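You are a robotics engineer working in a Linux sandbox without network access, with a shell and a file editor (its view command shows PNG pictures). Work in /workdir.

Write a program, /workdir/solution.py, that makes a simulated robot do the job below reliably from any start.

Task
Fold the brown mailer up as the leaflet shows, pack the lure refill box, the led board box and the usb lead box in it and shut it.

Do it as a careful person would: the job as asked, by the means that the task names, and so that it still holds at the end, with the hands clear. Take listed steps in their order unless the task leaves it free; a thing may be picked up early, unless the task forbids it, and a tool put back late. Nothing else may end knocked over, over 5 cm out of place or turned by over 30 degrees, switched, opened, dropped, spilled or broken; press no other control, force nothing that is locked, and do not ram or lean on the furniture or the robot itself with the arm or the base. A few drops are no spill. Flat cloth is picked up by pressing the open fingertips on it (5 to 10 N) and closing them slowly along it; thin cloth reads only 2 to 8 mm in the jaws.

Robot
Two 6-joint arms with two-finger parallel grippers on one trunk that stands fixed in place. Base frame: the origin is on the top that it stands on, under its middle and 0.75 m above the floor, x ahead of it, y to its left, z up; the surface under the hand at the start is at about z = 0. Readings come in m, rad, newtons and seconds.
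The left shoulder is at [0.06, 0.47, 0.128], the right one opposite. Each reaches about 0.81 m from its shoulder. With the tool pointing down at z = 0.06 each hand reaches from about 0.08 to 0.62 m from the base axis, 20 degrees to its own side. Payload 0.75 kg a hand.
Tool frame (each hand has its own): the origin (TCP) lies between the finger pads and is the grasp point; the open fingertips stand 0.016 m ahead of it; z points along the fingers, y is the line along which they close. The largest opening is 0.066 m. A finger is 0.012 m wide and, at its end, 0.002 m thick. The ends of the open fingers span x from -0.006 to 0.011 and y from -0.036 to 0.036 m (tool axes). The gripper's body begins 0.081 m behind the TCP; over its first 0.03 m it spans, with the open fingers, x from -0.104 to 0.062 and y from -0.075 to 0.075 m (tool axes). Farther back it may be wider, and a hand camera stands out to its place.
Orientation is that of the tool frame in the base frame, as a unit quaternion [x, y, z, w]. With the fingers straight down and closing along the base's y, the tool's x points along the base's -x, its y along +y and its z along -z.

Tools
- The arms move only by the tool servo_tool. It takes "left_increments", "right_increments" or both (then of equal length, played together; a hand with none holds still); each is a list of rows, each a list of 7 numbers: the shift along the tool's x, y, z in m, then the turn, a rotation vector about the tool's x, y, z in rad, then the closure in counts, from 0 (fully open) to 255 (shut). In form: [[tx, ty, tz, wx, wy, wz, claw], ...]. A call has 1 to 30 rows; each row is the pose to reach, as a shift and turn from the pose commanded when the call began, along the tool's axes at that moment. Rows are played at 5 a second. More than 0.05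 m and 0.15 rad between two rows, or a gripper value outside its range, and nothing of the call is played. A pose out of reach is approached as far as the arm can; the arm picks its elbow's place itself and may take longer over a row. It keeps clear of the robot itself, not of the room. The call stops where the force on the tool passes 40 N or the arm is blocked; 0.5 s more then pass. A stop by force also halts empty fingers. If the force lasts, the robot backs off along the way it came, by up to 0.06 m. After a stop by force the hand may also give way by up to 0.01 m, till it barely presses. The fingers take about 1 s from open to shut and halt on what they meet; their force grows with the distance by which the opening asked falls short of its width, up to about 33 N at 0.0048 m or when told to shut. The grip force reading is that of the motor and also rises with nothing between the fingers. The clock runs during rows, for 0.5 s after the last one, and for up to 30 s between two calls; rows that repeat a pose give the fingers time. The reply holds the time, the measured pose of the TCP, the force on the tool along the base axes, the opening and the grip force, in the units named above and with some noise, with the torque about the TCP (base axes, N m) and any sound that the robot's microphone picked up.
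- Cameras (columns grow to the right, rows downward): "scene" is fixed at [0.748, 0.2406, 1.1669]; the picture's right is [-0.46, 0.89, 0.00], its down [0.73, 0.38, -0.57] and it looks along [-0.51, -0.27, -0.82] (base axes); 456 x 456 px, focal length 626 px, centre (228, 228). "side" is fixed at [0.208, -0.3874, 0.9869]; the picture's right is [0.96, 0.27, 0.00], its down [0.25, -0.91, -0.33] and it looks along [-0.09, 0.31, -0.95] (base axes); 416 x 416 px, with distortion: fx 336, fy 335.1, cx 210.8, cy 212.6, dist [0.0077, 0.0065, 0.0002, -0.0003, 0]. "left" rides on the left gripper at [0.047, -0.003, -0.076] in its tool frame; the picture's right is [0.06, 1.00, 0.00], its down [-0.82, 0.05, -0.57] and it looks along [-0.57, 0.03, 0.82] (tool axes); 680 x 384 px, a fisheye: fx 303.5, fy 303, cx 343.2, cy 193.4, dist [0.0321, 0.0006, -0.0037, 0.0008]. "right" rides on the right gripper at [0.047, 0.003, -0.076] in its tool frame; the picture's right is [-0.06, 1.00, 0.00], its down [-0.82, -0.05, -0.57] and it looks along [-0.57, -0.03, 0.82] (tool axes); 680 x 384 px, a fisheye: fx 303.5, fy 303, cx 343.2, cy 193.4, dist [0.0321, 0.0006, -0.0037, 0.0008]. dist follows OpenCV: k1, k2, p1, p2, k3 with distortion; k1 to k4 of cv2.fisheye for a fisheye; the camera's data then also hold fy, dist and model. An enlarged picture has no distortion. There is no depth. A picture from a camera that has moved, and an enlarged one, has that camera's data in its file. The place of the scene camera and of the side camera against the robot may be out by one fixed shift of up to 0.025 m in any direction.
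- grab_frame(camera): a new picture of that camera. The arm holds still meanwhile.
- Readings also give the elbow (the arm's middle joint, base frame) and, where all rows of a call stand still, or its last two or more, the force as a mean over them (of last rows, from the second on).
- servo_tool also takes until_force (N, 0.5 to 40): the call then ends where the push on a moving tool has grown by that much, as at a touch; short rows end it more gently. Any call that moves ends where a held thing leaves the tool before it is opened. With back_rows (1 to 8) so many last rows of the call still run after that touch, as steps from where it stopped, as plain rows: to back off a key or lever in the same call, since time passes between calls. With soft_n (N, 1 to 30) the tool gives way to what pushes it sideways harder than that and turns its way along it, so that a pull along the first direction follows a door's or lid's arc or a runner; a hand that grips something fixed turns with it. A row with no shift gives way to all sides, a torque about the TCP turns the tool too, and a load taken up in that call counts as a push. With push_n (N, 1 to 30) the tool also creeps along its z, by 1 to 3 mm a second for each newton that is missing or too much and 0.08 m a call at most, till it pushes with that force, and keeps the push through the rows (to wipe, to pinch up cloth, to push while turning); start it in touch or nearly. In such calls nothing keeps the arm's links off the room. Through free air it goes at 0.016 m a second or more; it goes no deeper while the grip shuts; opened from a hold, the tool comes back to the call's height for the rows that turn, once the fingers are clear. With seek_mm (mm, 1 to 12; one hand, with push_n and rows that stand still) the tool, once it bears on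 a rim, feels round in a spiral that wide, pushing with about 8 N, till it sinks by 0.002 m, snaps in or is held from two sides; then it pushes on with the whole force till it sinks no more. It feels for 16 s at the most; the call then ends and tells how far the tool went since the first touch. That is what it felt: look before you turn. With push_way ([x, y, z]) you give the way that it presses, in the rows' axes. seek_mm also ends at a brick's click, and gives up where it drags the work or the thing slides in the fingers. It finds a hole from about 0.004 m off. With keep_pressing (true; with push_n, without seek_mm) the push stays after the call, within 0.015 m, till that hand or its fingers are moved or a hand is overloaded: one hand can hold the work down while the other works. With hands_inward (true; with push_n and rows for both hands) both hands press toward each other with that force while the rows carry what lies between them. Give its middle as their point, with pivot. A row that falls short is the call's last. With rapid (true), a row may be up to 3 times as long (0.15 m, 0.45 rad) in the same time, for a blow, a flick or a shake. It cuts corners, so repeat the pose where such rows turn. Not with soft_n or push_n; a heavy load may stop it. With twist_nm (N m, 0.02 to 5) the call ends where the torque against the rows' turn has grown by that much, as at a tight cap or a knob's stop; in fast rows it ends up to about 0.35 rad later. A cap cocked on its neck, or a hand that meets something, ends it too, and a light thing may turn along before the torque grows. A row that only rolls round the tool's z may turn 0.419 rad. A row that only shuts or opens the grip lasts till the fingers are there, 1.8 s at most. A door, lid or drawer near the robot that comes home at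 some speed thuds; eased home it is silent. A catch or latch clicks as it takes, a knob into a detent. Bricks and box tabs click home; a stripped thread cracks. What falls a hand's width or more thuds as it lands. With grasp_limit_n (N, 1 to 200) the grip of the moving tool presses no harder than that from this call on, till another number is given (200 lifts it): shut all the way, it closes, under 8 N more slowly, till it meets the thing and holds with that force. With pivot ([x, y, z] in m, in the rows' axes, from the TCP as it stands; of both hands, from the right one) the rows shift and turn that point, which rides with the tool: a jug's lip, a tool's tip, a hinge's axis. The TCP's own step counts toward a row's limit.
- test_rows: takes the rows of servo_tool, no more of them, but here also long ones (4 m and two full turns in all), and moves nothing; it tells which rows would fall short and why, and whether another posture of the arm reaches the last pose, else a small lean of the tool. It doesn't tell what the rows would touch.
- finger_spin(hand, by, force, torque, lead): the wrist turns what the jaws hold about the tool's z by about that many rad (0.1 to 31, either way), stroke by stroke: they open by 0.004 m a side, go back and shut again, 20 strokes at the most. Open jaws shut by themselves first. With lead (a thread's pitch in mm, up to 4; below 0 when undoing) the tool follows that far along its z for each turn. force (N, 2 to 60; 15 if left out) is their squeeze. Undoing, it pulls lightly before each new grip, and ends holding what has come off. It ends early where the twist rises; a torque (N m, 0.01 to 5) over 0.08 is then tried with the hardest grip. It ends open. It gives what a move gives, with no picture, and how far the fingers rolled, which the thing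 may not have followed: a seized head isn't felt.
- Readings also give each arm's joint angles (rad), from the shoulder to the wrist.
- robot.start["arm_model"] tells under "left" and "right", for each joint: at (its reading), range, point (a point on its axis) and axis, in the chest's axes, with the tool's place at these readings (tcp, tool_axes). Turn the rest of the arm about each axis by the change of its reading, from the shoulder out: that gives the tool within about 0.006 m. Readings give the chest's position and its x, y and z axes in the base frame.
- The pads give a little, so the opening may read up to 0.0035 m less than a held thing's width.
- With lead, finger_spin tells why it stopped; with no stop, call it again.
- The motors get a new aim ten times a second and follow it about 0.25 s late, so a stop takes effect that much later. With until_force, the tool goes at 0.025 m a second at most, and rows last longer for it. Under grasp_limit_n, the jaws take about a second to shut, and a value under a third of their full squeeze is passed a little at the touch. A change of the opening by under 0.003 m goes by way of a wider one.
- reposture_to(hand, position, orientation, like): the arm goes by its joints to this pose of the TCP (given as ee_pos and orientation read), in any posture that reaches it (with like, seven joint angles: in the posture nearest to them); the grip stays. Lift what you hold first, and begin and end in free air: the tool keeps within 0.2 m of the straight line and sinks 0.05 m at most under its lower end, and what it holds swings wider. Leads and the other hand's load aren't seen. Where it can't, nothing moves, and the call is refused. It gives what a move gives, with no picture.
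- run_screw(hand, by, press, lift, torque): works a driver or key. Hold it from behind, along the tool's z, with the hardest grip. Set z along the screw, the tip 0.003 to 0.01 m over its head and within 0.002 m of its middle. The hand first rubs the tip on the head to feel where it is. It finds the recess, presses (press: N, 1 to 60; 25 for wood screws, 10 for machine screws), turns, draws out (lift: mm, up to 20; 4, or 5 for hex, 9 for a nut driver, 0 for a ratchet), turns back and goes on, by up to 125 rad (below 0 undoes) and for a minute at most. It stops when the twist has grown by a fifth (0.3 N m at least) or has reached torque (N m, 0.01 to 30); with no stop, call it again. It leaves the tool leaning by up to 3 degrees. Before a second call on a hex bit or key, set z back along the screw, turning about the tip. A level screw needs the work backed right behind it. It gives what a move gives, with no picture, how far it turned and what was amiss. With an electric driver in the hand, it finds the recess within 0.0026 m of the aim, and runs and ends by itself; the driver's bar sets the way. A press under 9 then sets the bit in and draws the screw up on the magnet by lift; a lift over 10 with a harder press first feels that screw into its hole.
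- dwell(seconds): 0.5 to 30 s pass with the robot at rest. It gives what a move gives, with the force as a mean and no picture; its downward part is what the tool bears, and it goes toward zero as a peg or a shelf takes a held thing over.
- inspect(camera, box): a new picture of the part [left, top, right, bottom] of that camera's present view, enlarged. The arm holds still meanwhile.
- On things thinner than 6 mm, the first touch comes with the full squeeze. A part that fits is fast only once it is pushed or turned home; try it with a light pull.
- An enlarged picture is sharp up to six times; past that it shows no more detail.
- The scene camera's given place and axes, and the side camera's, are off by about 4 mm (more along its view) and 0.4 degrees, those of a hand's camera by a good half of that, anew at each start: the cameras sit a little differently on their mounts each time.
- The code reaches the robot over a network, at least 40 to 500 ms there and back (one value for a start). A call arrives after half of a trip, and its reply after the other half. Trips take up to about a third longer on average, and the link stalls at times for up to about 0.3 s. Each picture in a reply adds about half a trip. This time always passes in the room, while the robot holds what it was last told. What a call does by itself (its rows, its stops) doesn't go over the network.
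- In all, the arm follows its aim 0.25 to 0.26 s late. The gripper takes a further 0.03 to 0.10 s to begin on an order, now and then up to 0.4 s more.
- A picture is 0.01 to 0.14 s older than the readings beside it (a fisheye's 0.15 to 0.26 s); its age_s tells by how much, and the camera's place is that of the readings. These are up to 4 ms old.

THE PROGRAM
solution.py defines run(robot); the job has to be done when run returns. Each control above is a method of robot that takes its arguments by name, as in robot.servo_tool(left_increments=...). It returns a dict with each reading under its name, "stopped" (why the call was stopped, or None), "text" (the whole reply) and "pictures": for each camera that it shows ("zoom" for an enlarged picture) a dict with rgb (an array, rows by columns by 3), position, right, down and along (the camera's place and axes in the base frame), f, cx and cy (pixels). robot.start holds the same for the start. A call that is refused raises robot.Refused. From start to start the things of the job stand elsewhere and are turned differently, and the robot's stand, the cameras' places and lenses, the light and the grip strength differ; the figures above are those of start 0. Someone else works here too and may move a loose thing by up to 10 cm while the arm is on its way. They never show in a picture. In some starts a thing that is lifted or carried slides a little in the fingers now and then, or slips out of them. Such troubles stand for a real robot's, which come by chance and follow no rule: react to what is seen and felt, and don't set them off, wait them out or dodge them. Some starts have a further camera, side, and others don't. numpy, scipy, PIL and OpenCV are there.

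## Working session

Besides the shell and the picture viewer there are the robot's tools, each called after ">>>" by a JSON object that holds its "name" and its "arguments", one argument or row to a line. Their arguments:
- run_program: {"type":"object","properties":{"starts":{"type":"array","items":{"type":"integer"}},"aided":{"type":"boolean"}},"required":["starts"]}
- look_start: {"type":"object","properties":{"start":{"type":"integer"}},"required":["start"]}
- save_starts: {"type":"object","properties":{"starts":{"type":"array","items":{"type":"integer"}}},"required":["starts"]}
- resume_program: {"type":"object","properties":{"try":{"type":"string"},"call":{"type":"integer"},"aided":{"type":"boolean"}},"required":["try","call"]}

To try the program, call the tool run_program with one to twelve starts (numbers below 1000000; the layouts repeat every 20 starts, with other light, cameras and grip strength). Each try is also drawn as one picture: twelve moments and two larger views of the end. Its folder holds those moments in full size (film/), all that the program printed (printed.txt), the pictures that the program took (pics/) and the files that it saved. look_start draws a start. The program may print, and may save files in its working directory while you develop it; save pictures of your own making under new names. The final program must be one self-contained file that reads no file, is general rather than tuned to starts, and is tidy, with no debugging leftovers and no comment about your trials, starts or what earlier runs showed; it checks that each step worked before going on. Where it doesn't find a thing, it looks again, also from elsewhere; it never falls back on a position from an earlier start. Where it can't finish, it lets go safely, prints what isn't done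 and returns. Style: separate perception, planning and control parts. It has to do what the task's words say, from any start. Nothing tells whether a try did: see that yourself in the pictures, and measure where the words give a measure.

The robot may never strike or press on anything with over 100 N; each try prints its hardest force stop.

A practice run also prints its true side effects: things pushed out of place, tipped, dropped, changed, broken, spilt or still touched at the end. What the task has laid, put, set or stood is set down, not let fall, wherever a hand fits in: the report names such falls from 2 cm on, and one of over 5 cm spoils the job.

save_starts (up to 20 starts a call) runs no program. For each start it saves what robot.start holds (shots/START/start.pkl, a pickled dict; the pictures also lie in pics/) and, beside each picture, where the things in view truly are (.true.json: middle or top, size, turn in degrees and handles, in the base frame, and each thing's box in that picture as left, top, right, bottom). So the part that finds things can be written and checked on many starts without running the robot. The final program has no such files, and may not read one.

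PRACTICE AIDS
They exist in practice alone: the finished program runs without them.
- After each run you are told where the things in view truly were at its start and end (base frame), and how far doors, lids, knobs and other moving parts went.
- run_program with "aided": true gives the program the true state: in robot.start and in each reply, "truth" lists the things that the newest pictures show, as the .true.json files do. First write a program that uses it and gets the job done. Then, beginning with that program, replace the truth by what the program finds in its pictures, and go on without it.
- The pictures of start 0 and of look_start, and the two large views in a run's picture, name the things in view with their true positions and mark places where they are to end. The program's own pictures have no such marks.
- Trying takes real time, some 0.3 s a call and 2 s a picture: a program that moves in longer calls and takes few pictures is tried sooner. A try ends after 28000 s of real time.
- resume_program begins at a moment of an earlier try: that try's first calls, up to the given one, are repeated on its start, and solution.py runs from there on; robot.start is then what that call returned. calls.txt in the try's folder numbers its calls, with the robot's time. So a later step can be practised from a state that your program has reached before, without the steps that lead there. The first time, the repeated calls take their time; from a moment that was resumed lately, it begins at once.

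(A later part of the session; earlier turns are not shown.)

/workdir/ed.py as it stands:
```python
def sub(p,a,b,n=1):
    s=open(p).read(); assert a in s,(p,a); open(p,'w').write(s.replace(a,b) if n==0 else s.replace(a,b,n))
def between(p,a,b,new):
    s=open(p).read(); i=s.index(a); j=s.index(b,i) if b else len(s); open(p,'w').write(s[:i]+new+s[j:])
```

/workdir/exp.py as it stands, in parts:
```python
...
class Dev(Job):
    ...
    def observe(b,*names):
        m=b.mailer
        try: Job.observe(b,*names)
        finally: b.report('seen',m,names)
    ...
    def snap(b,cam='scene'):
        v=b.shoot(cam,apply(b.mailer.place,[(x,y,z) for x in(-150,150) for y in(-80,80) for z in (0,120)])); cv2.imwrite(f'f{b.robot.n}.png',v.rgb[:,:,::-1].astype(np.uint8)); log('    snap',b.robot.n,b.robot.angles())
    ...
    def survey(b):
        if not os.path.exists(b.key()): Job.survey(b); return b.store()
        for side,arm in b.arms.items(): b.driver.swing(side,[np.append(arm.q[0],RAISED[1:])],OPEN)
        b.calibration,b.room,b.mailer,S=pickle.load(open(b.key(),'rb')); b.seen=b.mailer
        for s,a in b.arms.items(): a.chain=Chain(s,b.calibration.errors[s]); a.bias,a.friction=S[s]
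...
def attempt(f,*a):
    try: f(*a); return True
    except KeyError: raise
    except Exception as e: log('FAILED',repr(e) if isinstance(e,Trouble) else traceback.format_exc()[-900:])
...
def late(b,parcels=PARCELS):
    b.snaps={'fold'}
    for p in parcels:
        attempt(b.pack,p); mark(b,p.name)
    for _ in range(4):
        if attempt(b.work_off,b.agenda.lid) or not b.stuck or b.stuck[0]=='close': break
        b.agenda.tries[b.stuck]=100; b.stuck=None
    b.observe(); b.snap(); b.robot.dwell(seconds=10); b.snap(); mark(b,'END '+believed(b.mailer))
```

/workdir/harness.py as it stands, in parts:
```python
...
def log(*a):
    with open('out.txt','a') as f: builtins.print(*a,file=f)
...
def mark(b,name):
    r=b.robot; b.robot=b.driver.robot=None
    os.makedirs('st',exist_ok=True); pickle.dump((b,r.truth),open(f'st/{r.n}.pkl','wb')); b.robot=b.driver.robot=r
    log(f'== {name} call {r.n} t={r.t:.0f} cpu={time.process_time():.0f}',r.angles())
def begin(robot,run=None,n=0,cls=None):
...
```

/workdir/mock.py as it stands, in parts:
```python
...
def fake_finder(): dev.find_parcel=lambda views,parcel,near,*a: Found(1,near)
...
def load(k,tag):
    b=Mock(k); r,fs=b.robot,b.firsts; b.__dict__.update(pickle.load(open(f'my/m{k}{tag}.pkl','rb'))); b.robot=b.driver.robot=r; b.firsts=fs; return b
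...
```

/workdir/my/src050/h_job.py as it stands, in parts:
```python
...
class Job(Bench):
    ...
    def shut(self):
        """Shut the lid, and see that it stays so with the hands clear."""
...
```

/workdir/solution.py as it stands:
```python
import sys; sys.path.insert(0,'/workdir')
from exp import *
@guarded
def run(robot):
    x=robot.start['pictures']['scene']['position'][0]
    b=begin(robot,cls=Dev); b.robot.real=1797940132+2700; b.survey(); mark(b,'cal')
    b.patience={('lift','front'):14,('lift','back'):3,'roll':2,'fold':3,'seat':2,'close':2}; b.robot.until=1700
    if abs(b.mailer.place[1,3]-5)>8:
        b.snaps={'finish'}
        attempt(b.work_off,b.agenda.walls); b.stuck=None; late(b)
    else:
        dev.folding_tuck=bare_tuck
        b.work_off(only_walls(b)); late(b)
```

```bash
cd /workdir; cat > my/mc.py <<'E'
import sys; sys.path.insert(0,'/workdir')
from mock import *
import mock
for k in map(int,sys.argv[1:]):
    b=mock.load(k,'w'); fake_finder(); b.costs=[]
    b.shut(); log(k,b.costs)
E
V=1 timeout 200 python3 my/mc.py 8 4
cat > mkdev.py <<'E'
import time,sys
open('/workdir/solution.py','w').write(f'''import sys; sys.path.insert(0,'/workdir')
from exp import *
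@guarded
def run(robot):
    b=begin(robot,cls=Dev); b.robot.real={int(time.time())+int(sys.argv[1])*60}; b.survey(); mark(b,'cal')
    b.patience={{('lift','front'):12,('lift','back'):4,'roll':3,'fold':4,'seat':3,'close':3}}; b.robot.until=1600
    b.snaps=set()
    if attempt(b.work_off,b.agenda.walls): late(b)
    else: b.snap()
''')
E
python3 - <<'E'
from ed import *
sub('exp.py',"    b.snaps={'fold'}\n    for p in parcels:","    for p in parcels:")
between('exp.py',"    for _ in range(4):\n        if attempt(b.work_off,b.agenda.lid)","    b.observe(); b.snap()","    attempt(b.shut)\n")
sub('exp.py',"    b.observe(); b.snap(); b.robot.dwell","    b.robot.dwell")
E
python3 mkdev.py 35; tail -8 exp.py
```

```text
 plan ('fold', ('wing', -1)) 1.6 R:asi=15,swi=0,fli=-1 L:alo=-60,asi=0,fli=-1 1s t=446
 slide L:alo=-40,asi=0,fli=1 [406.  24.  91.] -> [346.  24.  51.] 5
 plan ('fold', ('wing', 1)) 0.09 L:asi=30,swi=0,fli=-1 R:alo=46,asi=0,fli=-1 3s t=495
 plan ('fold', 'tuck') 0.82 R:alo=-40,asi=-15,fli=1 L:x=89,y=0,azi=0,lea=36,rol=315 0s t=522
 plan ('close', 'lid') 1.99 R:alo=0,asi=30,fli=-1 L:x=-30,lea=56,fli=-1 0s t=548
8 [np.float64(1.6), np.float64(0.1), np.float64(0.8), np.float64(2.0)]
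 plan ('fold', ('wing', 1)) 0.09 L:asi=30,swi=0,fli=-1 R:alo=60,asi=0,fli=1 1s t=558
 slide R:alo=40,asi=0,fli=-1 [169. -50.  32.] -> [289. -50. 132.] 11
 plan ('fold', ('wing', -1)) 0.09 R:asi=30,swi=0,fli=1 L:alo=-46,asi=0,fli=1 2s t=608
 plan ('fold', 'tuck') 1.12 L:alo=40,asi=30,fli=-1 R:x=-89,y=18,azi=180,lea=36,rol=315 0s t=635
 slide R:alo=40,asi=0,fli=1 [289. -50. 132.] -> [389. -70.  82.] 6
  no travel ['right'] ((25,),) 1
 plan ('close', 'lid') 0.31 R:alo=0,asi=15,fli=-1 L:x=0,lea=56,fli=-1 5s t=683
  no travel ['left', 'right'] ((25,),) 3
4 [np.float64(0.1), np.float64(0.1), np.float64(1.1), np.float64(0.3)]
    st=_ft(shape,tries); return Step(st.strokes,presses(shape,(-150,-125,125,150),(-20,0),16,opening=52))
_ft=dev.folding_tuck
def only_walls(b): return lambda sh:[m for m in b.agenda.walls(sh) if m.name[0] in('lift','overfold')]
def late(b,parcels=PARCELS):
    for p in parcels:
        attempt(b.pack,p); mark(b,p.name)
    attempt(b.shut)
    b.robot.dwell(seconds=10); b.snap(); mark(b,'END '+believed(b.mailer))
```

>>> {"name": "run_program", "arguments": {
  "starts": [8,3],
  "aided": true
}}

```text
start 8: the program ran to its end; ended at 1104 s after 495 calls; force stops 0; side effects: none; picture: runs/051_start8/film.png
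truly, at the start (base frame, m): brown mailer middle [0.206, -0.016, 0.002], turned -109.0 degrees; lure refill box middle [0.133, -0.321, 0.02], turned -94.0 degrees; brown mailer inside top [0.21, -0.018, 0.003], turned -109.0 degrees; led board box middle [0.221, -0.322, 0.02], turned -91.0 degrees; usb lead box middle [0.309, -0.322, 0.021], turned -87.0 degrees; spares board middle [0.221, -0.322, 0.006], turned -91.0 degrees; brown mailer right lid wing middle [0.338, -0.172, 0.002], turned to 0.0 degrees (shut 90.0, open 0.0); brown mailer right back ear middle [0.251, -0.153, 0.002], turned to 0.0 degrees (shut 90.0, open 0.0); brown mailer right inner wall middle [0.143, -0.2, 0.002], turned to 0.0 degrees (shut 90.0, open 0.0); brown mailer left inner wall middle [0.269, 0.167, 0.002], turned to 0.0 degrees (shut 90.0, open 0.0); brown mailer right wall top middle [0.154, -0.168, 0.002], turned to 0.0 degrees (shut 90.0, open 0.0); brown mailer right outer wall middle [0.166, -0.135, 0.002], turned to -0.0 degrees (shut 90.0, open 0.0); brown mailer left wall top middle [0.258, 0.135, 0.002], turned to 0.0 degrees (shut 90.0, open 0.0); brown mailer lid middle [0.371, -0.073, 0.002], turned to -0.0 degrees (shut 90.0, open 0.0); brown mailer tuck flap middle [0.449, -0.099, 0.002], turned to -0.0 degrees (shut 90.0, open 0.0); brown mailer back wall middle [0.29, -0.045, 0.002], turned to -0.0 degrees (shut 90.0, open 0.0)
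truly, at the end (base frame, m): brown mailer middle [0.263, 0.047, 0.002], turned 43.0 degrees; lure refill box middle [0.258, 0.055, 0.011], turned 133.0 degrees; brown mailer inside top [0.26, 0.05, 0.003], turned 43.0 degrees; led board box middle [0.261, 0.053, 0.027], turned 133.0 degrees; usb lead box middle [0.257, 0.056, 0.044], turned 133.0 degrees; spares board middle [0.228, -0.343, 0.006], turned -93.0 degrees; brown mailer left lid wing middle [0.185, 0.014, 0.119], turned to 96.0 degrees (shut 90.0, open 0.0); brown mailer tuck flap middle [0.243, 0.069, 0.194], turned to 43.1 degrees (shut 90.0, open 0.0); brown mailer right lid wing middle [0.301, 0.124, 0.119], turned to 94.7 degrees (shut 90.0, open 0.0); brown mailer left wall top middle [0.197, -0.014, 0.065], turned to 80.1 degrees (shut 90.0, open 0.0); brown mailer lid middle [0.227, 0.086, 0.119], turned to 1.6 degrees (shut 90.0, open 0.0)
truly, parts that move: brown mailer right lid wing turns from 90 (shut) to 0 (open) degrees: 0 at the start, 0 to 161.4 on the way, 94.7 at the end; brown mailer right back ear turns from 90 (shut) to 0 (open) degrees: 0 at the start, -37.4 to 168.1 on the way, 89.5 at the end; brown mailer right inner wall turns from 90 (shut) to 0 (open) degrees: 0 at the start, -0.3 to 109.1 on the way, 99.1 at the end; brown mailer left inner wall turns from 90 (shut) to 0 (open) degrees: 0 at the start, -0.1 to 109.2 on the way, 99.2 at the end; brown mailer right wall top turns from 90 (shut) to 0 (open) degrees: 0 at the start, -1.2 to 98.5 on the way, 80.1 at the end; brown mailer right outer wall turns from 90 (shut) to 0 (open) degrees: -0 at the start, -0.2 to 90.5 on the way, 89.6 at the end; brown mailer left wall top turns from 90 (shut) to 0 (open) degrees: 0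 at the start, -0.1 to 98.2 on the way, 80.1 at the end; brown mailer lid turns from 90 (shut) to 0 (open) degrees: -0 at the start, -2.5 to 8.2 on the way, 1.6 at the end

start 3: the program ran to its end; ended at 994 s after 516 calls; force stops 2, the hardest at 43 N; side effects: none; picture: runs/051_start3/film.png
truly, at the start (base frame, m): brown mailer middle [0.11, 0.164, 0.002], turned -72.0 degrees; lure refill box middle [0.184, -0.284, 0.02], turned -97.0 degrees; brown mailer inside top [0.114, 0.165, 0.003], turned -72.0 degrees; led board box middle [0.272, -0.29, 0.02], turned -94.0 degrees; usb lead box middle [0.36, -0.296, 0.021], turned -90.0 degrees; brown mailer right back ear middle [0.228, 0.082, 0.002], turned to 0.0 degrees (shut 90.0, open 0.0); brown mailer right lid wing middle [0.309, 0.118, 0.002], turned to 0.0 degrees (shut 90.0, open 0.0); brown mailer right wall top middle [0.16, 0.012, 0.002], turned to 0.0 degrees (shut 90.0, open 0.0); brown mailer right inner wall middle [0.171, -0.021, 0.002], turned to 0.0 degrees (shut 90.0, open 0.0); brown mailer right outer wall middle [0.149, 0.045, 0.002], turned to -0.0 degrees (shut 90.0, open 0.0); spares board middle [0.272, -0.29, 0.006], turned -94.0 degrees; mailer leaflet middle [0.539, 0.024, 0.133], turned -95.0 degrees; brown mailer lid middle [0.276, 0.218, 0.002], turned to -0.0 degrees (shut 90.0, open 0.0); brown mailer back wall middle [0.194, 0.191, 0.002], turned to -0.0 degrees (shut 90.0, open 0.0); brown mailer tuck flap middle [0.355, 0.244, 0.002], turned to -0.0 degrees (shut 90.0, open 0.0); brown mailer right front ear middle [0.064, 0.028, 0.002], turned to -0.0 degrees (shut 90.0, open 0.0)
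truly, at the end (base frame, m): brown mailer middle [0.305, -0.045, 0.002], turned 57.0 degrees; usb lead box middle [0.301, -0.038, 0.044], turned 147.0 degrees; brown mailer left wall top middle [0.256, -0.121, 0.065], turned to 80.8 degrees (shut 90.0, open 0.0); spares board middle [0.272, -0.29, 0.006], turned -94.0 degrees; brown mailer left outer wall middle [0.254, -0.123, 0.033], turned to 89.6 degrees (shut 90.0, open 0.0); brown mailer left inner wall middle [0.258, -0.117, 0.035], turned to 98.5 degrees (shut 90.0, open 0.0); brown mailer left lid wing middle [0.261, -0.111, 0.039], turned to 95.6 degrees (shut 90.0, open 0.0)
truly, parts that move: brown mailer right back ear turns from 90 (shut) to 0 (open) degrees: 0 at the start, -36.1 to 169.6 on the way, 89.5 at the end; brown mailer right lid wing turns from 90 (shut) to 0 (open) degrees: 0 at the start, 0 to 163.6 on the way, 94.4 at the end; brown mailer right wall top turns from 90 (shut) to 0 (open) degrees: 0 at the start, -1 to 99.1 on the way, 80.4 at the end; brown mailer right inner wall turns from 90 (shut) to 0 (open) degrees: 0 at the start, -0.2 to 109.3 on the way, 98.9 at the end; brown mailer right outer wall turns from 90 (shut) to 0 (open) degrees: -0 at the start, -0.1 to 90.5 on the way, 89.6 at the end; brown mailer lid turns from 90 (shut) to 0 (open) degrees: -0 at the start, -2.1 to 91.3 on the way, 91.2 at the end; brown mailer back wall turns from 90 (shut) to 0 (open) degrees: -0 at the start, -0.4 to 150.3 on the way, 91.2 at the end; brown mailer tuck flap turns from 90 (shut) to 0 (open) degrees: -0 at the start, -0 to 125.7 on the way, 88.3 at the end
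```

```bash
cd /workdir; W=190 ./lg 051 8 | grep -v "glance sh" | tail -32
```

```text
 slide L:alo=40,asi=0,fli=1 [345.3  25.8 122.9] -> [265.3  45.8  42.9] 9
  [416] NO sh0.65 mv [3.9 0.  0.6]
[421] set+grip l tip [-40.  -55.5  34.9] err [ 1.5  0.9 -9.6] F [-8. -1. -0.] op 2.2
  [425] NO sh0.65 mv [-2.9  3.   0. ] FW~0
  [429] seen sh0.83 mv [-3.7 -0.2 -0.3] FW~0
 plan ('fold', ('wing', 1)) 0.29 L:asi=15,swi=0,fli=1 R:alo=60,asi=-12,fli=-1 6s
  [433] NO sh0.57 mv [-0.9  2.   0.4]
  [437] NO sh0.68 mv [-0.7  1.6  0.1]
  [442] seen sh0.84 mv [ 0.1  0.4 -0. ]
[446] set+grip r tip [-58.6 -56.6  38.2] err [-0.1 -0.  -6. ] F [ 1.  0. -0.] op 1.7
[448] down r tip [-58.9 -57.4  37.3] err [-0.5 -0.8 -6.8] F [ 8.  3. 13.] op 1.7
[449] fold l tip [ 48.4  48.8 111.6] err [ 2.8 -0.3 -1.2] F [1. 4. 1.] op 15.1
  [455] NO sh0.66 mv [-2.6 -1.8  1. ] RLW~2
  [460] seen sh0.85 mv [-1.9 -4.   0.8] RLW~1
== FW=90 BW=90 LFE=90 LBE=90 LLW=98 LOW=90 LWT=80 LIW=100 RFE=90 RBE=90 RLW=95 ROW=90 RWT=80 RIW=99 call 460 t=1032 cpu=81 | BW=91? FW=91? LBE=90? LFE=90? LIW=99? LLW=96 LOW=90? LWT=80 RBE=9
 plan ('fold', 'tuck') 0.93 R:alo=-40,asi=-15,fli=1 L:x=89,y=0,azi=0,lea=36,rol=315 0s
  [464] NO sh0.66 mv [-0.6  1.9 -0.8]
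  [468] NO sh0.67 mv [-0.5  2.2 -0.6]
  [473] seen sh0.85 mv [-0.3  0.8  0. ]
[477] set+grip l tip [92.4  0.8 65.5] err [ 2.3  2.  -3.1] F [-0. -1. 23.] op 0.0
[479] set+grip r tip [-38.6  55.5 203.7] err [-0.1  0.1 -7. ] F [ 4.  2. -1.] op 1.8
[480] fold r tip [-39.2  18.9 174.7] err [-0.7 -0.2  0.8] F [ 0. -1.  3.] op 1.8
  [485] NO sh0.53 mv [ 0.7  0.8 -0.7] TF~90
  [490] seen sh0.79 mv [ 2.3 -1.5 -0.3] TF~1
== FW=90 BW=91 TF=44 LFE=90 LBE=90 LLW=96 LOW=90 LWT=80 LIW=100 RFE=90 RBE=90 RLW=95 ROW=90 RWT=80 RIW=100 call 490 t=1083 cpu=85 | BW=91? FW=91? LBE=90? LFE=90? LIW=99? LLW=96 LOW=90? LWT=8
 slide L:alo=40,asi=-30,fli=-1 [265.7  40.2  43.1] -> [385.7  60.2 103.1] 7
  no travel ['left'] ((25,),)
  no travel ['left'] ()
  [493] seen sh0.85 mv [-0.9  1.9 -0.1]
FAILED Trouble('the arms cannot get at the mailer to close lid')
    snap 495 | BW=91? FW=91? LBE=90? LFE=90? LIW=99? LLW=96 LOW=90? LWT=80 L=2 RBE=90? RFE=90? RIW=99? RLW=95 ROW=90? RWT=80? TF=43 | [263, 47, 2] 43 t0
== END FW=90 BW=91 TF=43 LFE=90 LBE=90 LLW=96 LOW=90 LWT=80 LIW=100 RFE=90 RBE=90 RLW=95 ROW=90 RWT=80 RIW=100 call 495 t=1103 cpu=91 | BW=91? FW=91? LBE=90? LFE=90? LIW=99? LLW=96 LOW=90? L
```

```bash
cd /workdir; for d in runs/04[5-9]* runs/05*; do echo $d $(ls -tr --time-style=+%T -l $d/pics | sed -n '2p;$p' | awk '{print $6}') $(ls $d/pics/*.png | wc -l) $(stat -c %y $d/film.png | cut -c12-19) $(tail -1 $d/calls.txt | cut -c1-40); done; W=170 ./lg 051 3 | grep -v "glance sh\|NO sh\|anchor" | tail -30
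```

```text
runs/045_start4 0 00:00:00 144 202.0 s inspect
runs/045_start8 0 00:00:00 146 220.2 s inspect
runs/046_start8 0 00:00:00 240 539.5 s servo_tool
runs/047_start4 0 00:00:00 170 420.3 s servo_tool
runs/048_start4 0 00:00:00 83 180.5 s inspect
runs/048_start8 0 00:00:00 228 596.8 s servo_tool
runs/049_start22 0 00:00:00 219 416.7 s inspect
runs/049_start4 0 00:00:00 241 599.4 s inspect
runs/049_start8 0 00:00:00 353 786.9 s inspect
runs/050_start22 00:00:00 00:00:00 139 00:00:00 297 532.1 s inspect
runs/050_start4 00:00:00 00:00:00 204 00:00:00 489 987.4 s inspect
runs/050_start8 00:00:00 00:00:00 181 00:00:00 442 990.8 s inspect
runs/051_start3 00:00:00 00:00:00 217 00:00:00 516 993.5 s inspect
runs/051_start8 00:00:00 00:00:00 200 00:00:00 495 1103.6 s inspect
 slide R:alo=40,asi=0,fli=-1 [270.7  18.7 125.4] -> [290.7 -41.3  55.4] 8
  [438] seen sh0.84 mv [-1.2 -2.1 -0. ]
[441] set+grip r tip [-36.2 -57.9  43.7] err [ 2.2 -1.4 -0.8] F [ 1. -2. -0.] op 2.3
 plan ('fold', ('wing', 1)) 0.34 L:asi=15,swi=0,fli=-1 R:alo=60,asi=-12,fli=-1 6s
[455] set+grip r tip [-58.8 -56.1  43.4] err [-0.5  0.5 -0.7] F [-3.  0. -0.] op 2.4
[457] down r tip [-58.6 -56.3  43. ] err [-0.2  0.3 -1.2] F [ 2.  2. 18.] op 2.4
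[458] fold l tip [ 44.7  49.9 117.2] err [-0.1  0.3  1.1] F [2. 3. 1.] op 15.4
== FW=90 BW=90 LFE=90 LBE=90 LLW=96 LOW=90 LWT=80 LIW=99 RFE=90 RBE=90 RLW=95 ROW=90 RWT=80 RIW=100 call 464 t=876 cpu=82 | BW=91 FW=90 LBE=90 LFE=90 LIW=98 LLW=97 LOW=90
 plan ('fold', 'tuck') 0.7 R:alo=0,asi=-15,fli=1 L:x=89,y=18,azi=330,lea=36,rol=45 0s
[470] set+grip l tip [90.5 18.7 66.4] err [-0.1  0.2 -2.3] F [-0. -2. 24.] op 0.0
[472] set+grip r tip [  2.3  56.6 210.3] err [ 0.6  0.4 -0.5] F [ 3. -0.  8.] op 1.9
[473] fold r tip [  3.4  17.1 174.5] err [ 1.6 -2.5  0.4] F [ 1. -2.  1.] op 2.0
  [483] seen sh0.81 mv [-0.5 -0.9  0.5] TF~1
== FW=90 BW=90 TF=44 LFE=90 LBE=90 LLW=96 LOW=90 LWT=80 LIW=100 RFE=90 RBE=90 RLW=95 ROW=90 RWT=80 RIW=99 call 483 t=912 cpu=86 | BW=91? FW=90? LBE=90 LFE=90 LIW=98 LLW=9
 plan ('close', 'lid') 0.44 R:alo=0,asi=15,fli=-1 L:x=0,lea=56,fli=-1 0s
[489] set+grip l tip [-1.9 62.2 43. ] err [-1.8  1.6 -2.1] F [4. 4. 2.] op 65.7
[491] part0 r tip [ -0.8   4.6 144.8] err [-2.3  4.  -4.9] F [ 8. -1.  5.] op 44.5
    snap 492 | BW=91 FW=90 LBE=90? LFE=90? LIW=98 LLW=96 LOW=90 LWT=81 L=24 RBE=90? RFE=90? RIW=99 RLW=94 ROW=90 RWT=80 TF=96 | [294, -40, 2] 57 t0
[493] part2 r tip [ -3.8 -12.8 109.2] err [-5.   5.6 -7.6] F [ 2. -1.  6.] op 44.6
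    snap 494 | BW=91 FW=90 LBE=90? LFE=90? LIW=98 LLW=96 LOW=90 LWT=81 L=46 RBE=90? RFE=90? RIW=99 RLW=94 ROW=90 RWT=80 TF=114 | [294, -40, 2] 57 t0
[495] part4 r tip [ -3.6 -15.   83.8] err [-4.8  6.6 -4.9] F [ 3. -5.  7.] op 44.9
    snap 496 | BW=91 FW=90 LBE=90? LFE=90 LIW=98 LLW=96 LOW=90 LWT=81 L=64 RBE=90? RFE=90? RIW=99 RLW=94 ROW=90 RWT=80 TF=126 | [294, -40, 2] 57 t0
[497] part6 r tip [ -2.3 -37.   72.4] err [-3.6 -1.9 -7.3] F [3. 1. 2.] op 60.4
    snap 498 | BW=91 FW=88 LBE=90? LFE=90 LIW=98 LLW=96 LOW=90 LWT=81 L=78 RBE=90? RFE=90? RIW=99 RLW=94 ROW=90? RWT=80 TF=99 | [305, -45, 2] 57 t0
[499] fold r tip [ -4.2 -37.6  68.2] err [-5.5 -0.1 -2.8] F [-3. -2. 20.] op 59.5
  [510] seen sh0.85 mv [ 0.8 -8.8 -0.2] L~0
== FW=90 BW=90 L=88 TF=85 LFE=90 LBE=90 LLW=96 LOW=90 LWT=80 LIW=100 RFE=90 RBE=90 RLW=95 ROW=90 RWT=80 RIW=100 call 510 t=974 cpu=93 | BW=91? FW=88? LBE=90? LFE=90 LIW=9
  [514] seen sh0.73 mv [ 3.4 -0.9 -0. ] L~0
    snap 516 | BW=91? FW=88? LBE=90? LFE=90 LIW=98 LLW=96 LOW=90 LWT=81 L=91? RBE=90? RFE=90? RIW=99? RLW=94? ROW=90? RWT=80? TF=88? | [305, -45, 2] 57 t0
== END FW=90 BW=90 L=88 TF=84 LFE=90 LBE=90 LLW=96 LOW=90 LWT=80 LIW=100 RFE=90 RBE=90 RLW=95 ROW=90 RWT=80 RIW=100 call 516 t=993 cpu=94 | BW=91? FW=88? LBE=90? LFE=90 Lls: cannot access 'runs/045_start4/pics': No such file or directory
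ls: cannot access 'runs/045_start4/pics/*.png': No such file or directory
ls: cannot access 'runs/045_start8/pics': No such file or directory
ls: cannot access 'runs/045_start8/pics/*.png': No such file or directory
ls: cannot access 'runs/046_start8/pics': No such file or directory
ls: cannot access 'runs/046_start8/pics/*.png': No such file or directory
ls: cannot access 'runs/047_start4/pics': No such file or directory
ls: cannot access 'runs/047_start4/pics/*.png': No such file or directory
ls: cannot access 'runs/048_start4/pics': No such file or directory
ls: cannot access 'runs/048_start4/pics/*.png': No such file or directory
ls: cannot access 'runs/048_start8/pics': No such file or directory
ls: cannot access 'runs/048_start8/pics/*.png': No such file or directory
ls: cannot access 'runs/049_start22/pics': No such file or directory
ls: cannot access 'runs/049_start22/pics/*.png': No such file or directory
ls: cannot access 'runs/049_start4/pics': No such file or directory
ls: cannot access 'runs/049_start4/pics/*.png': No such file or directory
ls: cannot access 'runs/049_start8/pics': No such file or directory
ls: cannot access 'runs/049_start8/pics/*.png': No such file or directory
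```

View /workdir/runs/051_start3/film.png

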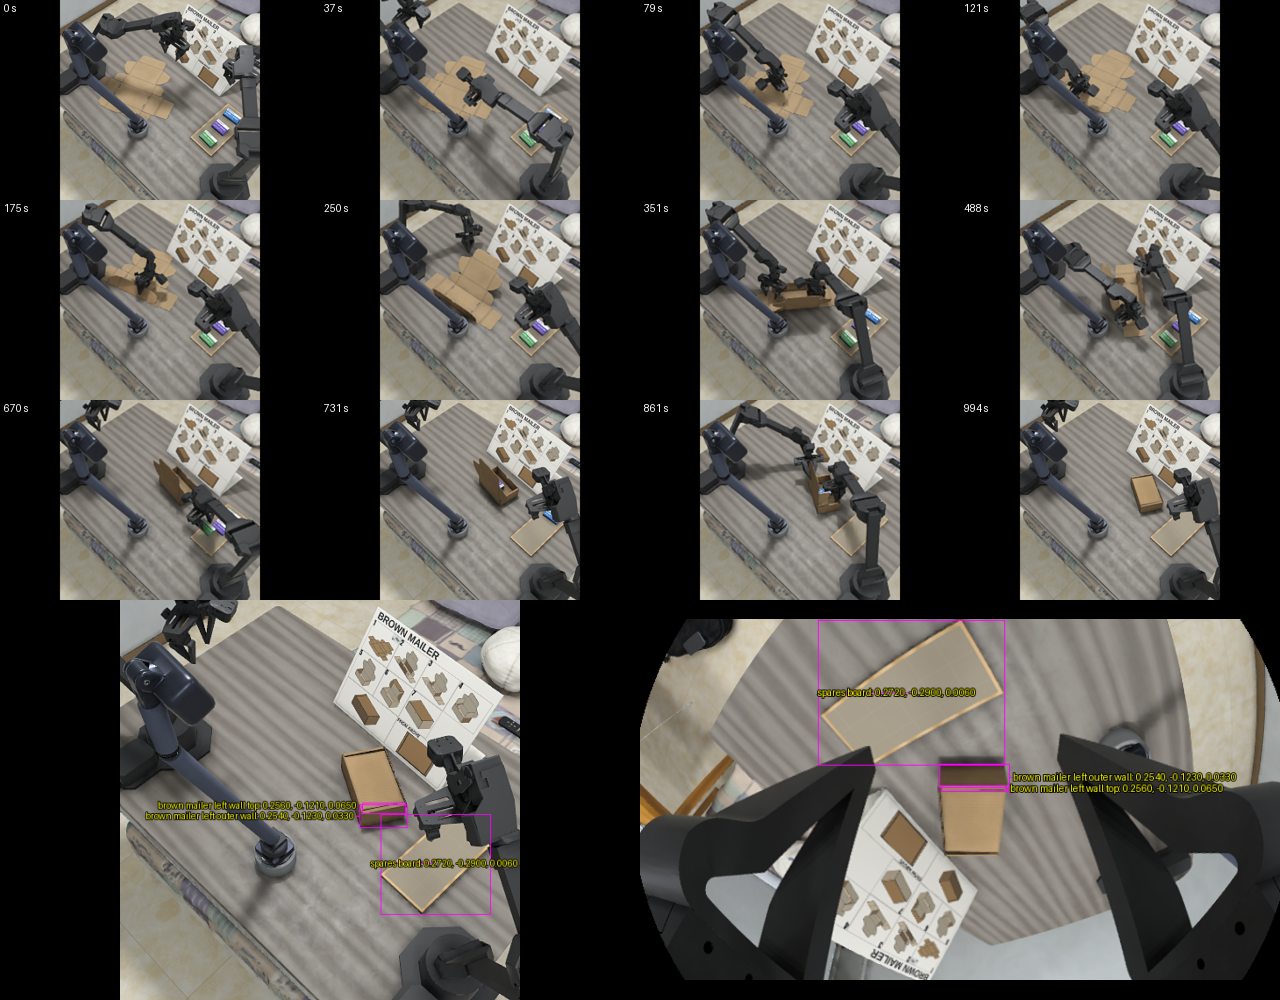

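```bash
cd /workdir; cat > sm <<'E'
#!/bin/bash
# short summary of a run
grep -E "^ plan|^ slide|TEXT|FAILED|no travel|STOPPED|^==|Error|BAD" runs/$1_start$2/out.txt | grep -v "NO sh" | sed -E 's/^== .*call ([0-9]+) (t=[0-9]+).*\| (\[.*)$/   = \1 \2 \3/; s/\(the readings.*//; s/; the commanded.*//' | cut -c1-${W:-120}
E
chmod +x sm; ./sm 051 8 | paste -sd' ' | sed 's/ plan/\nplan/g; s/ slide/\nslide/g; s/  */ /g' | cut -c1-330; echo; ./sm 051 3 | paste -sd' ' | sed 's/ plan/\nplan/g; s/ slide/\nslide/g; s/  */ /g' | cut -c1-330
```

```text
 = 2 t=4 [206, -16, 2] -109 t0 
plan ('lift', 'front') 0.12 R:alo=62,asi=0,fli=1 1s = 17 t=37 [240, -31, 2] -111 t0 
plan ('lift', 'front') 0.0 R:alo=30,asi=0,fli=1 0s = 27 t=65 [270, -45, 2] -114 t0 
slide R:x=40,y=20,azi=0,lea=0,rol=240 [ 261.2 -47.7 -114.2] -> [ 221.2 -7.7 -114.2] 4 
plan ('lift', 'front') 0.02 R:alo=30,asi=0,fli=1 2s = 45 t=102 [264, -28, 2] -116 t0 
plan ('lift', 'front') 0.0 R:alo=-30,asi=0,fli=1 0s TEXT 51 ['stopped in row 8 (right hand): the held thing left the tool = 55 t=118 [268, -28, 2] -116 t0 
plan ('lift', 'front') 0.0 R:alo=-30,asi=0,fli=1 0s = 65 t=139 [272, -29, 2] -117 t0 
plan ('overfold', 'front') 0.0 R:alo=-45,asi=0,fli=1 0s = 74 t=168 [284, -33, 2] -116 t0 
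plan ('overfold', 'front') 0.0 R:alo=-45,asi=0,fli=1 0s [83] glance sh0.92 mv [ 0.4 12.5 0.8] BAD RFE=0/-8 FW~1 = 83 t=197 [295, -37, 2] -115 t0 
slide R:alo=40,asi=0,fli=1 [ 294.1 -45. -115.3] -> [194.1 15. -85.3] 9 [88] glance sh0.89 mv [-1. -1. -0.1] BAD RFE=0/-8 [94] glance sh0.84 mv [-0.9 0.3 -0.1] BAD RFE=0/-8 FW~1 
plan ('lift', 'back') 0.87 L:azi=135,lea=52,rol=225,fol=0,ris=0 R:alo=30,asi=0,fli=1 6s [99] glance sh0.84 mv [ 0.6 -0.5 -0. ] BAD RFE=0/-8 [112] glance sh0.90 mv [ 5.1 -6.8 -2.1] BAD RFE=0/-8 BW~2 = 112 t=263 [189, 15, 2] -87 t0 
slide R:alo=40,asi=0,fli=1 [187.4 9.6 -87.5] -> [227.4 9.6 -67.5] 3 [115] glance sh0.75 mv [-1.2 -0.4 -0.1] BAD RFE=0/-8 [121] glance sh0.82 mv [ 1.6 -0. -0.3] BAD RFE=0/-8 FW~1 
plan ('overfold', 'back') 1.42 L:azi=120,lea=68,rol=180,fol=0.25,ris=0 R:x=158,y=0,azi=0,lea=40,rol=180 4s [125] glance sh0.88 mv [ 0.6 -1. 0.1] BAD RFE=0/-8 [136] glance sh0.83 mv [ 1.6 -0.8 -0. ] BAD RBE=0/-18 BW~1 = 136 t=321 [229, 12, 2] -68 t0 
slide L:alo=40,asi=0,fli=-1 [227.1 5.4 -67.8] -> [227.1 -14.6 142.2] 16 
plan ('fold', ('back ear', -1)) 1.31 R:azi=165,lea=51,rol=180,fol=0.3,ris=0 L:x=150,y=-20,azi=240,lea=16,rol=0 5s = 159 t=384 [227, -4, 2] 145 t0 
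plan ('fold', ('front ear', -1)) 1.13 L:asi=105,swi=0,fli=1 R:x=150,y=-20,azi=30,lea=0,rol=0 1s no travel ['right', 'left'] ((25,),) = 175 t=421 [223, -10, 2] 142 t0 
plan ('fold', ('front ear', -1)) 0.66 R:asi=90,swi=0,fli=1 L:x=125,y=0,azi=240,lea=0,rol=0 1s no travel ['left', 'right'] ((25,),) [190] glance sh0.83 mv [ 2.5 6.7 -2.5] BAD LFE=0/9 LFE~1 = 190 t=457 [217, -13, 2] 140 t0 
plan ('fold', ('front ear', -1)) 0.59 R:asi=90,swi=0,fli=1 L:x=125,y=-20,azi=60,lea=0,rol=180 1s [194] glance sh0.81 mv [ 1.4 -0.2 0. ] BAD LFE=0/9 = 208 t=494 [197, -24, 2] 132 t0 
plan ('fold', ('front ear', -1)) 0.59 R:asi=90,swi=0,fli=1 L:x=125,y=-20,azi=90,lea=0,rol=180 0s [212] glance sh0.86 mv [-1.1 1.8 -0.1] BAD LFE=16/9 = 221 t=524 [197, -22, 2] 132 t0 
slide R:alo=40,asi=0,fli=-1 [195.2 -29. 132. ] -> [275.2 31. 42. ] 10 
plan ('fold', ('back ear', 1)) 1.0 L:azi=30,lea=58,rol=270,fol=0.45,ris=20 R:x=-150,y=-20,azi=120,lea=0,rol=0 6s = 243 t=581 [276, 38, 2] 42 t0 
plan ('fold', ('front ear', 1)) 1.0 L:asi=105,swi=0,fli=-1 R:x=-125,y=-20,azi=150,lea=0,rol=0 0s = 257 t=610 [276, 37, 2] 42 t0 
plan ('right', 'back') 0.53 L:azi=30,lea=38,rol=270,fol=0,ris=0 R:x=-120,y=-20,azi=270,lea=16,rol=0 1s = 270 t=637 [275, 36, 2] 42 t0 
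slide L:alo=-40,asi=0,fli=1 [273.3 28.8 41.9] -> [253.3 108.8 101.9] 7 
plan ('roll', ('inner', -1)) 0.93 R:alo=-12,asi=0,fli=-1 L:alo=-60,asi=-12,fli=-1 3s TEXT 299 ['heard: click, click'] = 304 t=708 [253, 119, 2] 102 t0 
slide L:alo=-40,asi=0,fli=1 [252.9 112.5 102.3] -> [352.9 -7.5 82.3] 7 
plan ('roll', ('inner', 1)) 0.36 L:alo=12,asi=0,fli=1 R:alo=60,asi=12,fli=1 5s TEXT 330 ['heard: click, click'] [335] glance sh0.81 mv [-2.4 2.5 -0.1] BAD L=-6/0 RIW~0 = 335 t=778 [349, -6, 2] 82 t0 
plan ('pack', 'lure refill box') 1.79 R:asi=26,fli=1 0s [347] glance sh0.85 mv [0.6 0.3 0. ] BAD L=-5/0 = 352 t=814 [349, -6, 2] 82 t0 
plan ('pack', 'led board box') 0.64 R:asi=20,fli=1 0s [362] glance sh0.84 mv [ 0.1 -0.3 -0. ] BAD L=-5/0 = 367 t=843 [349, -6, 2] 82 t0 
plan ('pack', 'usb lead box') 0.67 R:asi=20,fli=1 0s [377] glance sh0.85 mv [ 0.6 0. -0. ] BAD L=-5/0 = 382 t=872 [349, -6, 2] 82 t0 
slide L:alo=-40,asi=0,fli=1 [346.6 -11.5 81.9] -> [346.6 28.5 121.9] 5 [388] glance sh0.74 mv [-1.4 0.5 0.1] BAD L=-6/0 [398] seen sh0.79 mv [-1.8 0.7 0.1] BAD L=-5/0 FW~0 
plan ('fold', ('wing', -1)) 0.09 R:asi=30,swi=0,fli=1 L:alo=-60,asi=0,fli=1 6s [402] glance sh0.74 mv [-0.1 -1.4 0.2] BAD L=-6/0 = 413 t=938 [348, 33, 2] 123 t0 
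slide L:alo=40,asi=0,fli=1 [345.3 25.8 122.9] -> [265.3 45.8 42.9] 9 
plan ('fold', ('wing', 1)) 0.29 L:asi=15,swi=0,fli=1 R:alo=60,asi=-12,fli=-1 6s = 460 t=1032 [263, 47, 2] 44 t0 
plan ('fold', 'tuck') 0.93 R:alo=-40,asi=-15,fli=1 L:x=89,y=0,azi=0,lea=36,rol=315 0s = 490 t=1083 [263, 47, 2] 43 t0 
slide L:alo=40,asi=-30,fli=-1 [265.7 40.2 43.1] -> [385.7 60.2 103.1] 7 no travel ['left'] ((25,),) no travel ['left'] () FAILED Trouble('the arms cannot get at the mailer to close lid') = 495 t=1103 [263, 47, 2] 43 t0

 = 43 t=67 [110, 164, 2] -72 t0 
slide L:x=40,y=20,azi=0,lea=0,rol=240 [107.7 161.5 -71.7] -> [127.7 181.5 -71.7] 2 
plan ('lift', 'front') 1.38 L:alo=62,asi=0,fli=-1 2s [56] glance sh0.88 mv [ 0.9 -0.9 -0.2] BAD LBE=-5/0 TEXT 61 ['stopped in row 18 (left hand): the force on the tool passed its limit at 40 N [61] fold STOPPED l tip [-69.4 -60.4 14.2] err [0. 0. 0.] F [ 2. -0. 4.] op 56.5 = 64 t=104 [144, 184, 2] -74 t0 
plan ('lift', 'front') 1.1 L:alo=62,asi=0,fli=-1 0s TEXT 69 ['stopped in row 10 (left hand): the force on the tool passed its limit at 43 N [69] set STOPPED l tip [-59.2 -79.6 1.9] err [0. 0. 0.] F [-3. 0. 10.] op 59.7 = 72 t=113 [154, 185, 2] -75 t0 
plan ('lift', 'front') 0.57 L:alo=30,asi=0,fli=-1 0s = 83 t=132 [168, 188, 2] -76 t0 
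plan ('lift', 'front') 0.0 L:alo=-30,asi=0,fli=-1 0s = 92 t=146 [168, 187, 2] -76 t0 
plan ('lift', 'front') 0.0 L:alo=-30,asi=0,fli=-1 0s [101] glance sh0.93 mv [7.9 4.1 1.1] BAD FW=62/67 FW~1 = 101 t=163 [173, 186, 2] -76 t0 
plan ('overfold', 'front') 0.0 L:alo=-45,asi=0,fli=-1 0s = 110 t=190 [176, 186, 2] -75 t0 
slide L:alo=40,asi=0,fli=-1 [173.9 182.6 -75.3] -> [133.9 122.6 -85.3] 4 
plan ('lift', 'back') 1.63 L:azi=135,lea=46,rol=315,fol=0,ris=0 R:alo=60,asi=-24,fli=1 3s = 135 t=244 [132, 108, 2] -85 t0 
slide L:alo=40,asi=0,fli=-1 [128.5 107.2 -84.7] -> [228.5 27.2 -64.7] 6 
plan ('overfold', 'back') 1.45 L:azi=120,lea=68,rol=225,fol=0.25,ris=0 R:x=158,y=0,azi=0,lea=40,rol=180 3s = 159 t=303 [233, 30, 2] -65 t0 
slide R:alo=40,asi=0,fli=-1 [229.6 26.3 -64.8] -> [189.6 26.3 135.2] 21 [169] glance sh0.80 mv [ 0.8 -7.5 0.4] BAD BW=89/85 FW~1 
plan ('fold', ('back ear', -1)) 1.36 R:azi=165,lea=51,rol=135,fol=0.45,ris=20 L:x=150,y=-20,azi=240,lea=16,rol=0 3s [182] glance sh0.84 mv [ 1.2 -10.5 3.3] BAD LBE=75/94 LBE~4 = 182 t=357 [198, 40, 2] 139 t0 
plan ('fold', ('back ear', -1)) 0.8 R:azi=195,lea=44,rol=90,fol=0.3,ris=20 L:x=125,y=-20,azi=240,lea=0,rol=180 1s [186] glance sh0.86 mv [-0.9 1. 0.1] BAD LBE=77/94 = 195 t=383 [197, 40, 2] 139 t0 
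plan ('fold', ('front ear', -1)) 0.83 L:asi=90,swi=0,fli=1 R:x=125,y=-20,azi=120,lea=16,rol=180 1s no travel ['right', 'left'] ((25,),) = 210 t=413 [197, 35, 2] 139 t0 
slide L:alo=40,asi=-30,fli=1 [196.1 33.8 138.8] -> [236.1 13.8 48.8] 10 no travel ['right'] () no travel ['right'] () 
plan ('fold', ('back ear', 1)) 1.31 L:azi=0,lea=51,rol=180,fol=0.3,ris=0 R:x=-150,y=-20,azi=300,lea=0,rol=0 9s = 237 t=468 [239, 13, 2] 49 t0 
plan ('fold', ('front ear', 1)) 1.32 R:asi=105,swi=0,fli=-1 L:x=-150,y=20,azi=210,lea=0,rol=0 0s no travel ['left', 'right'] ((25,),) TEXT 245 ['the left forearm leant on something, up to 13 N'] = 252 t=500 [239, 15, 2] 49 t0 
plan ('right', 'back') 0.72 L:azi=15,lea=38,rol=180,fol=0,ris=0 R:x=45,y=-20,azi=210,lea=16,rol=90 1s no travel ['right', 'left'] ((25,),) [258] glance sh0.91 mv [-1.2 2.4 -0.3] BAD LFE=98/94 = 267 t=529 [239, 11, 2] 49 t0 
slide R:alo=40,asi=30,fli=-1 [235.2 7.4 49.1] -> [195.2 147.4 99.1] 8 
plan ('roll', ('inner', -1)) 2.22 R:alo=-12,asi=0,fli=-1 L:alo=-45,asi=-12,fli=-1 3s [283] glance sh0.79 mv [ 2.7 1.4 -0.1] BAD RFE=98/94 TEXT 296 ['heard: click, click'] = 301 t=591 [193, 157, 2] 99 t0 
slide L:alo=-40,asi=0,fli=1 [191.2 155.5 99.1] -> [311.2 15.5 79.1] 8 
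plan ('roll', ('inner', 1)) 0.69 L:alo=12,asi=0,fli=1 R:alo=60,asi=12,fli=1 4s TEXT 330 ['heard: click, click'] [335] glance sh0.76 mv [-0.8 2.3 -0.2] BAD L=-5/0 RIW~0 = 335 t=654 [314, 14, 2] 79 t0 
plan ('pack', 'lure refill box') 0.36 R:asi=20,fli=1 0s [347] glance sh0.89 mv [ 2.2 -2.5 -0.1] BAD L=-5/0 = 352 t=685 [314, 14, 2] 79 t0 
plan ('pack', 'led board box') 0.55 R:asi=20,fli=1 0s 
plan ('pack', 'led board box') 0.55 R:asi=20,fli=1 0s [376] glance sh0.90 mv [ 0.7 0.1 -0.5] BAD L=-5/0 = 381 t=727 [314, 15, 2] 78 t0 
plan ('pack', 'usb lead box') 0.56 R:asi=20,fli=1 0s [396] glance sh0.90 mv [-0.3 -0.1 0. ] BAD L=-5/0 = 401 t=755 [314, 15, 2] 78 t0 
slide R:alo=40,asi=0,fli=1 [312.3 15.5 78.1] -> [272.3 15.5 128.1] 6 [403] glance sh0.72 mv [-3.4 2.5 0.1] BAD L=-5/0 [409] glance sh0.78 mv [ 0.2 -0.5 -0.6] BAD L=-5/0 FW~0 
plan ('fold', ('wing', -1)) 0.12 R:asi=30,swi=0,fli=1 L:alo=-60,asi=0,fli=1 3s [417] glance sh0.79 mv [ 0.9 -2.3 -0.2] BAD L=-5/0 = 428 t=808 [274, 20, 2] 126 t0 
slide R:alo=40,asi=0,fli=-1 [270.7 18.7 125.4] -> [290.7 -41.3 55.4] 8 
plan ('fold', ('wing', 1)) 0.34 L:asi=15,swi=0,fli=-1 R:alo=60,asi=-12,fli=-1 6s = 464 t=876 [293, -39, 2] 57 t0 
plan ('fold', 'tuck') 0.7 R:alo=0,asi=-15,fli=1 L:x=89,y=18,azi=330,lea=36,rol=45 0s = 483 t=912 [293, -39, 2] 57 t0 
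plan ('close', 'lid') 0.44 R:alo=0,asi=15,fli=-1 L:x=0,lea=56,fli=-1 0s = 510 t=974 [305, -45, 2] 57 t0 = 516 t=993 [305, -45, 2] 57 t0
```

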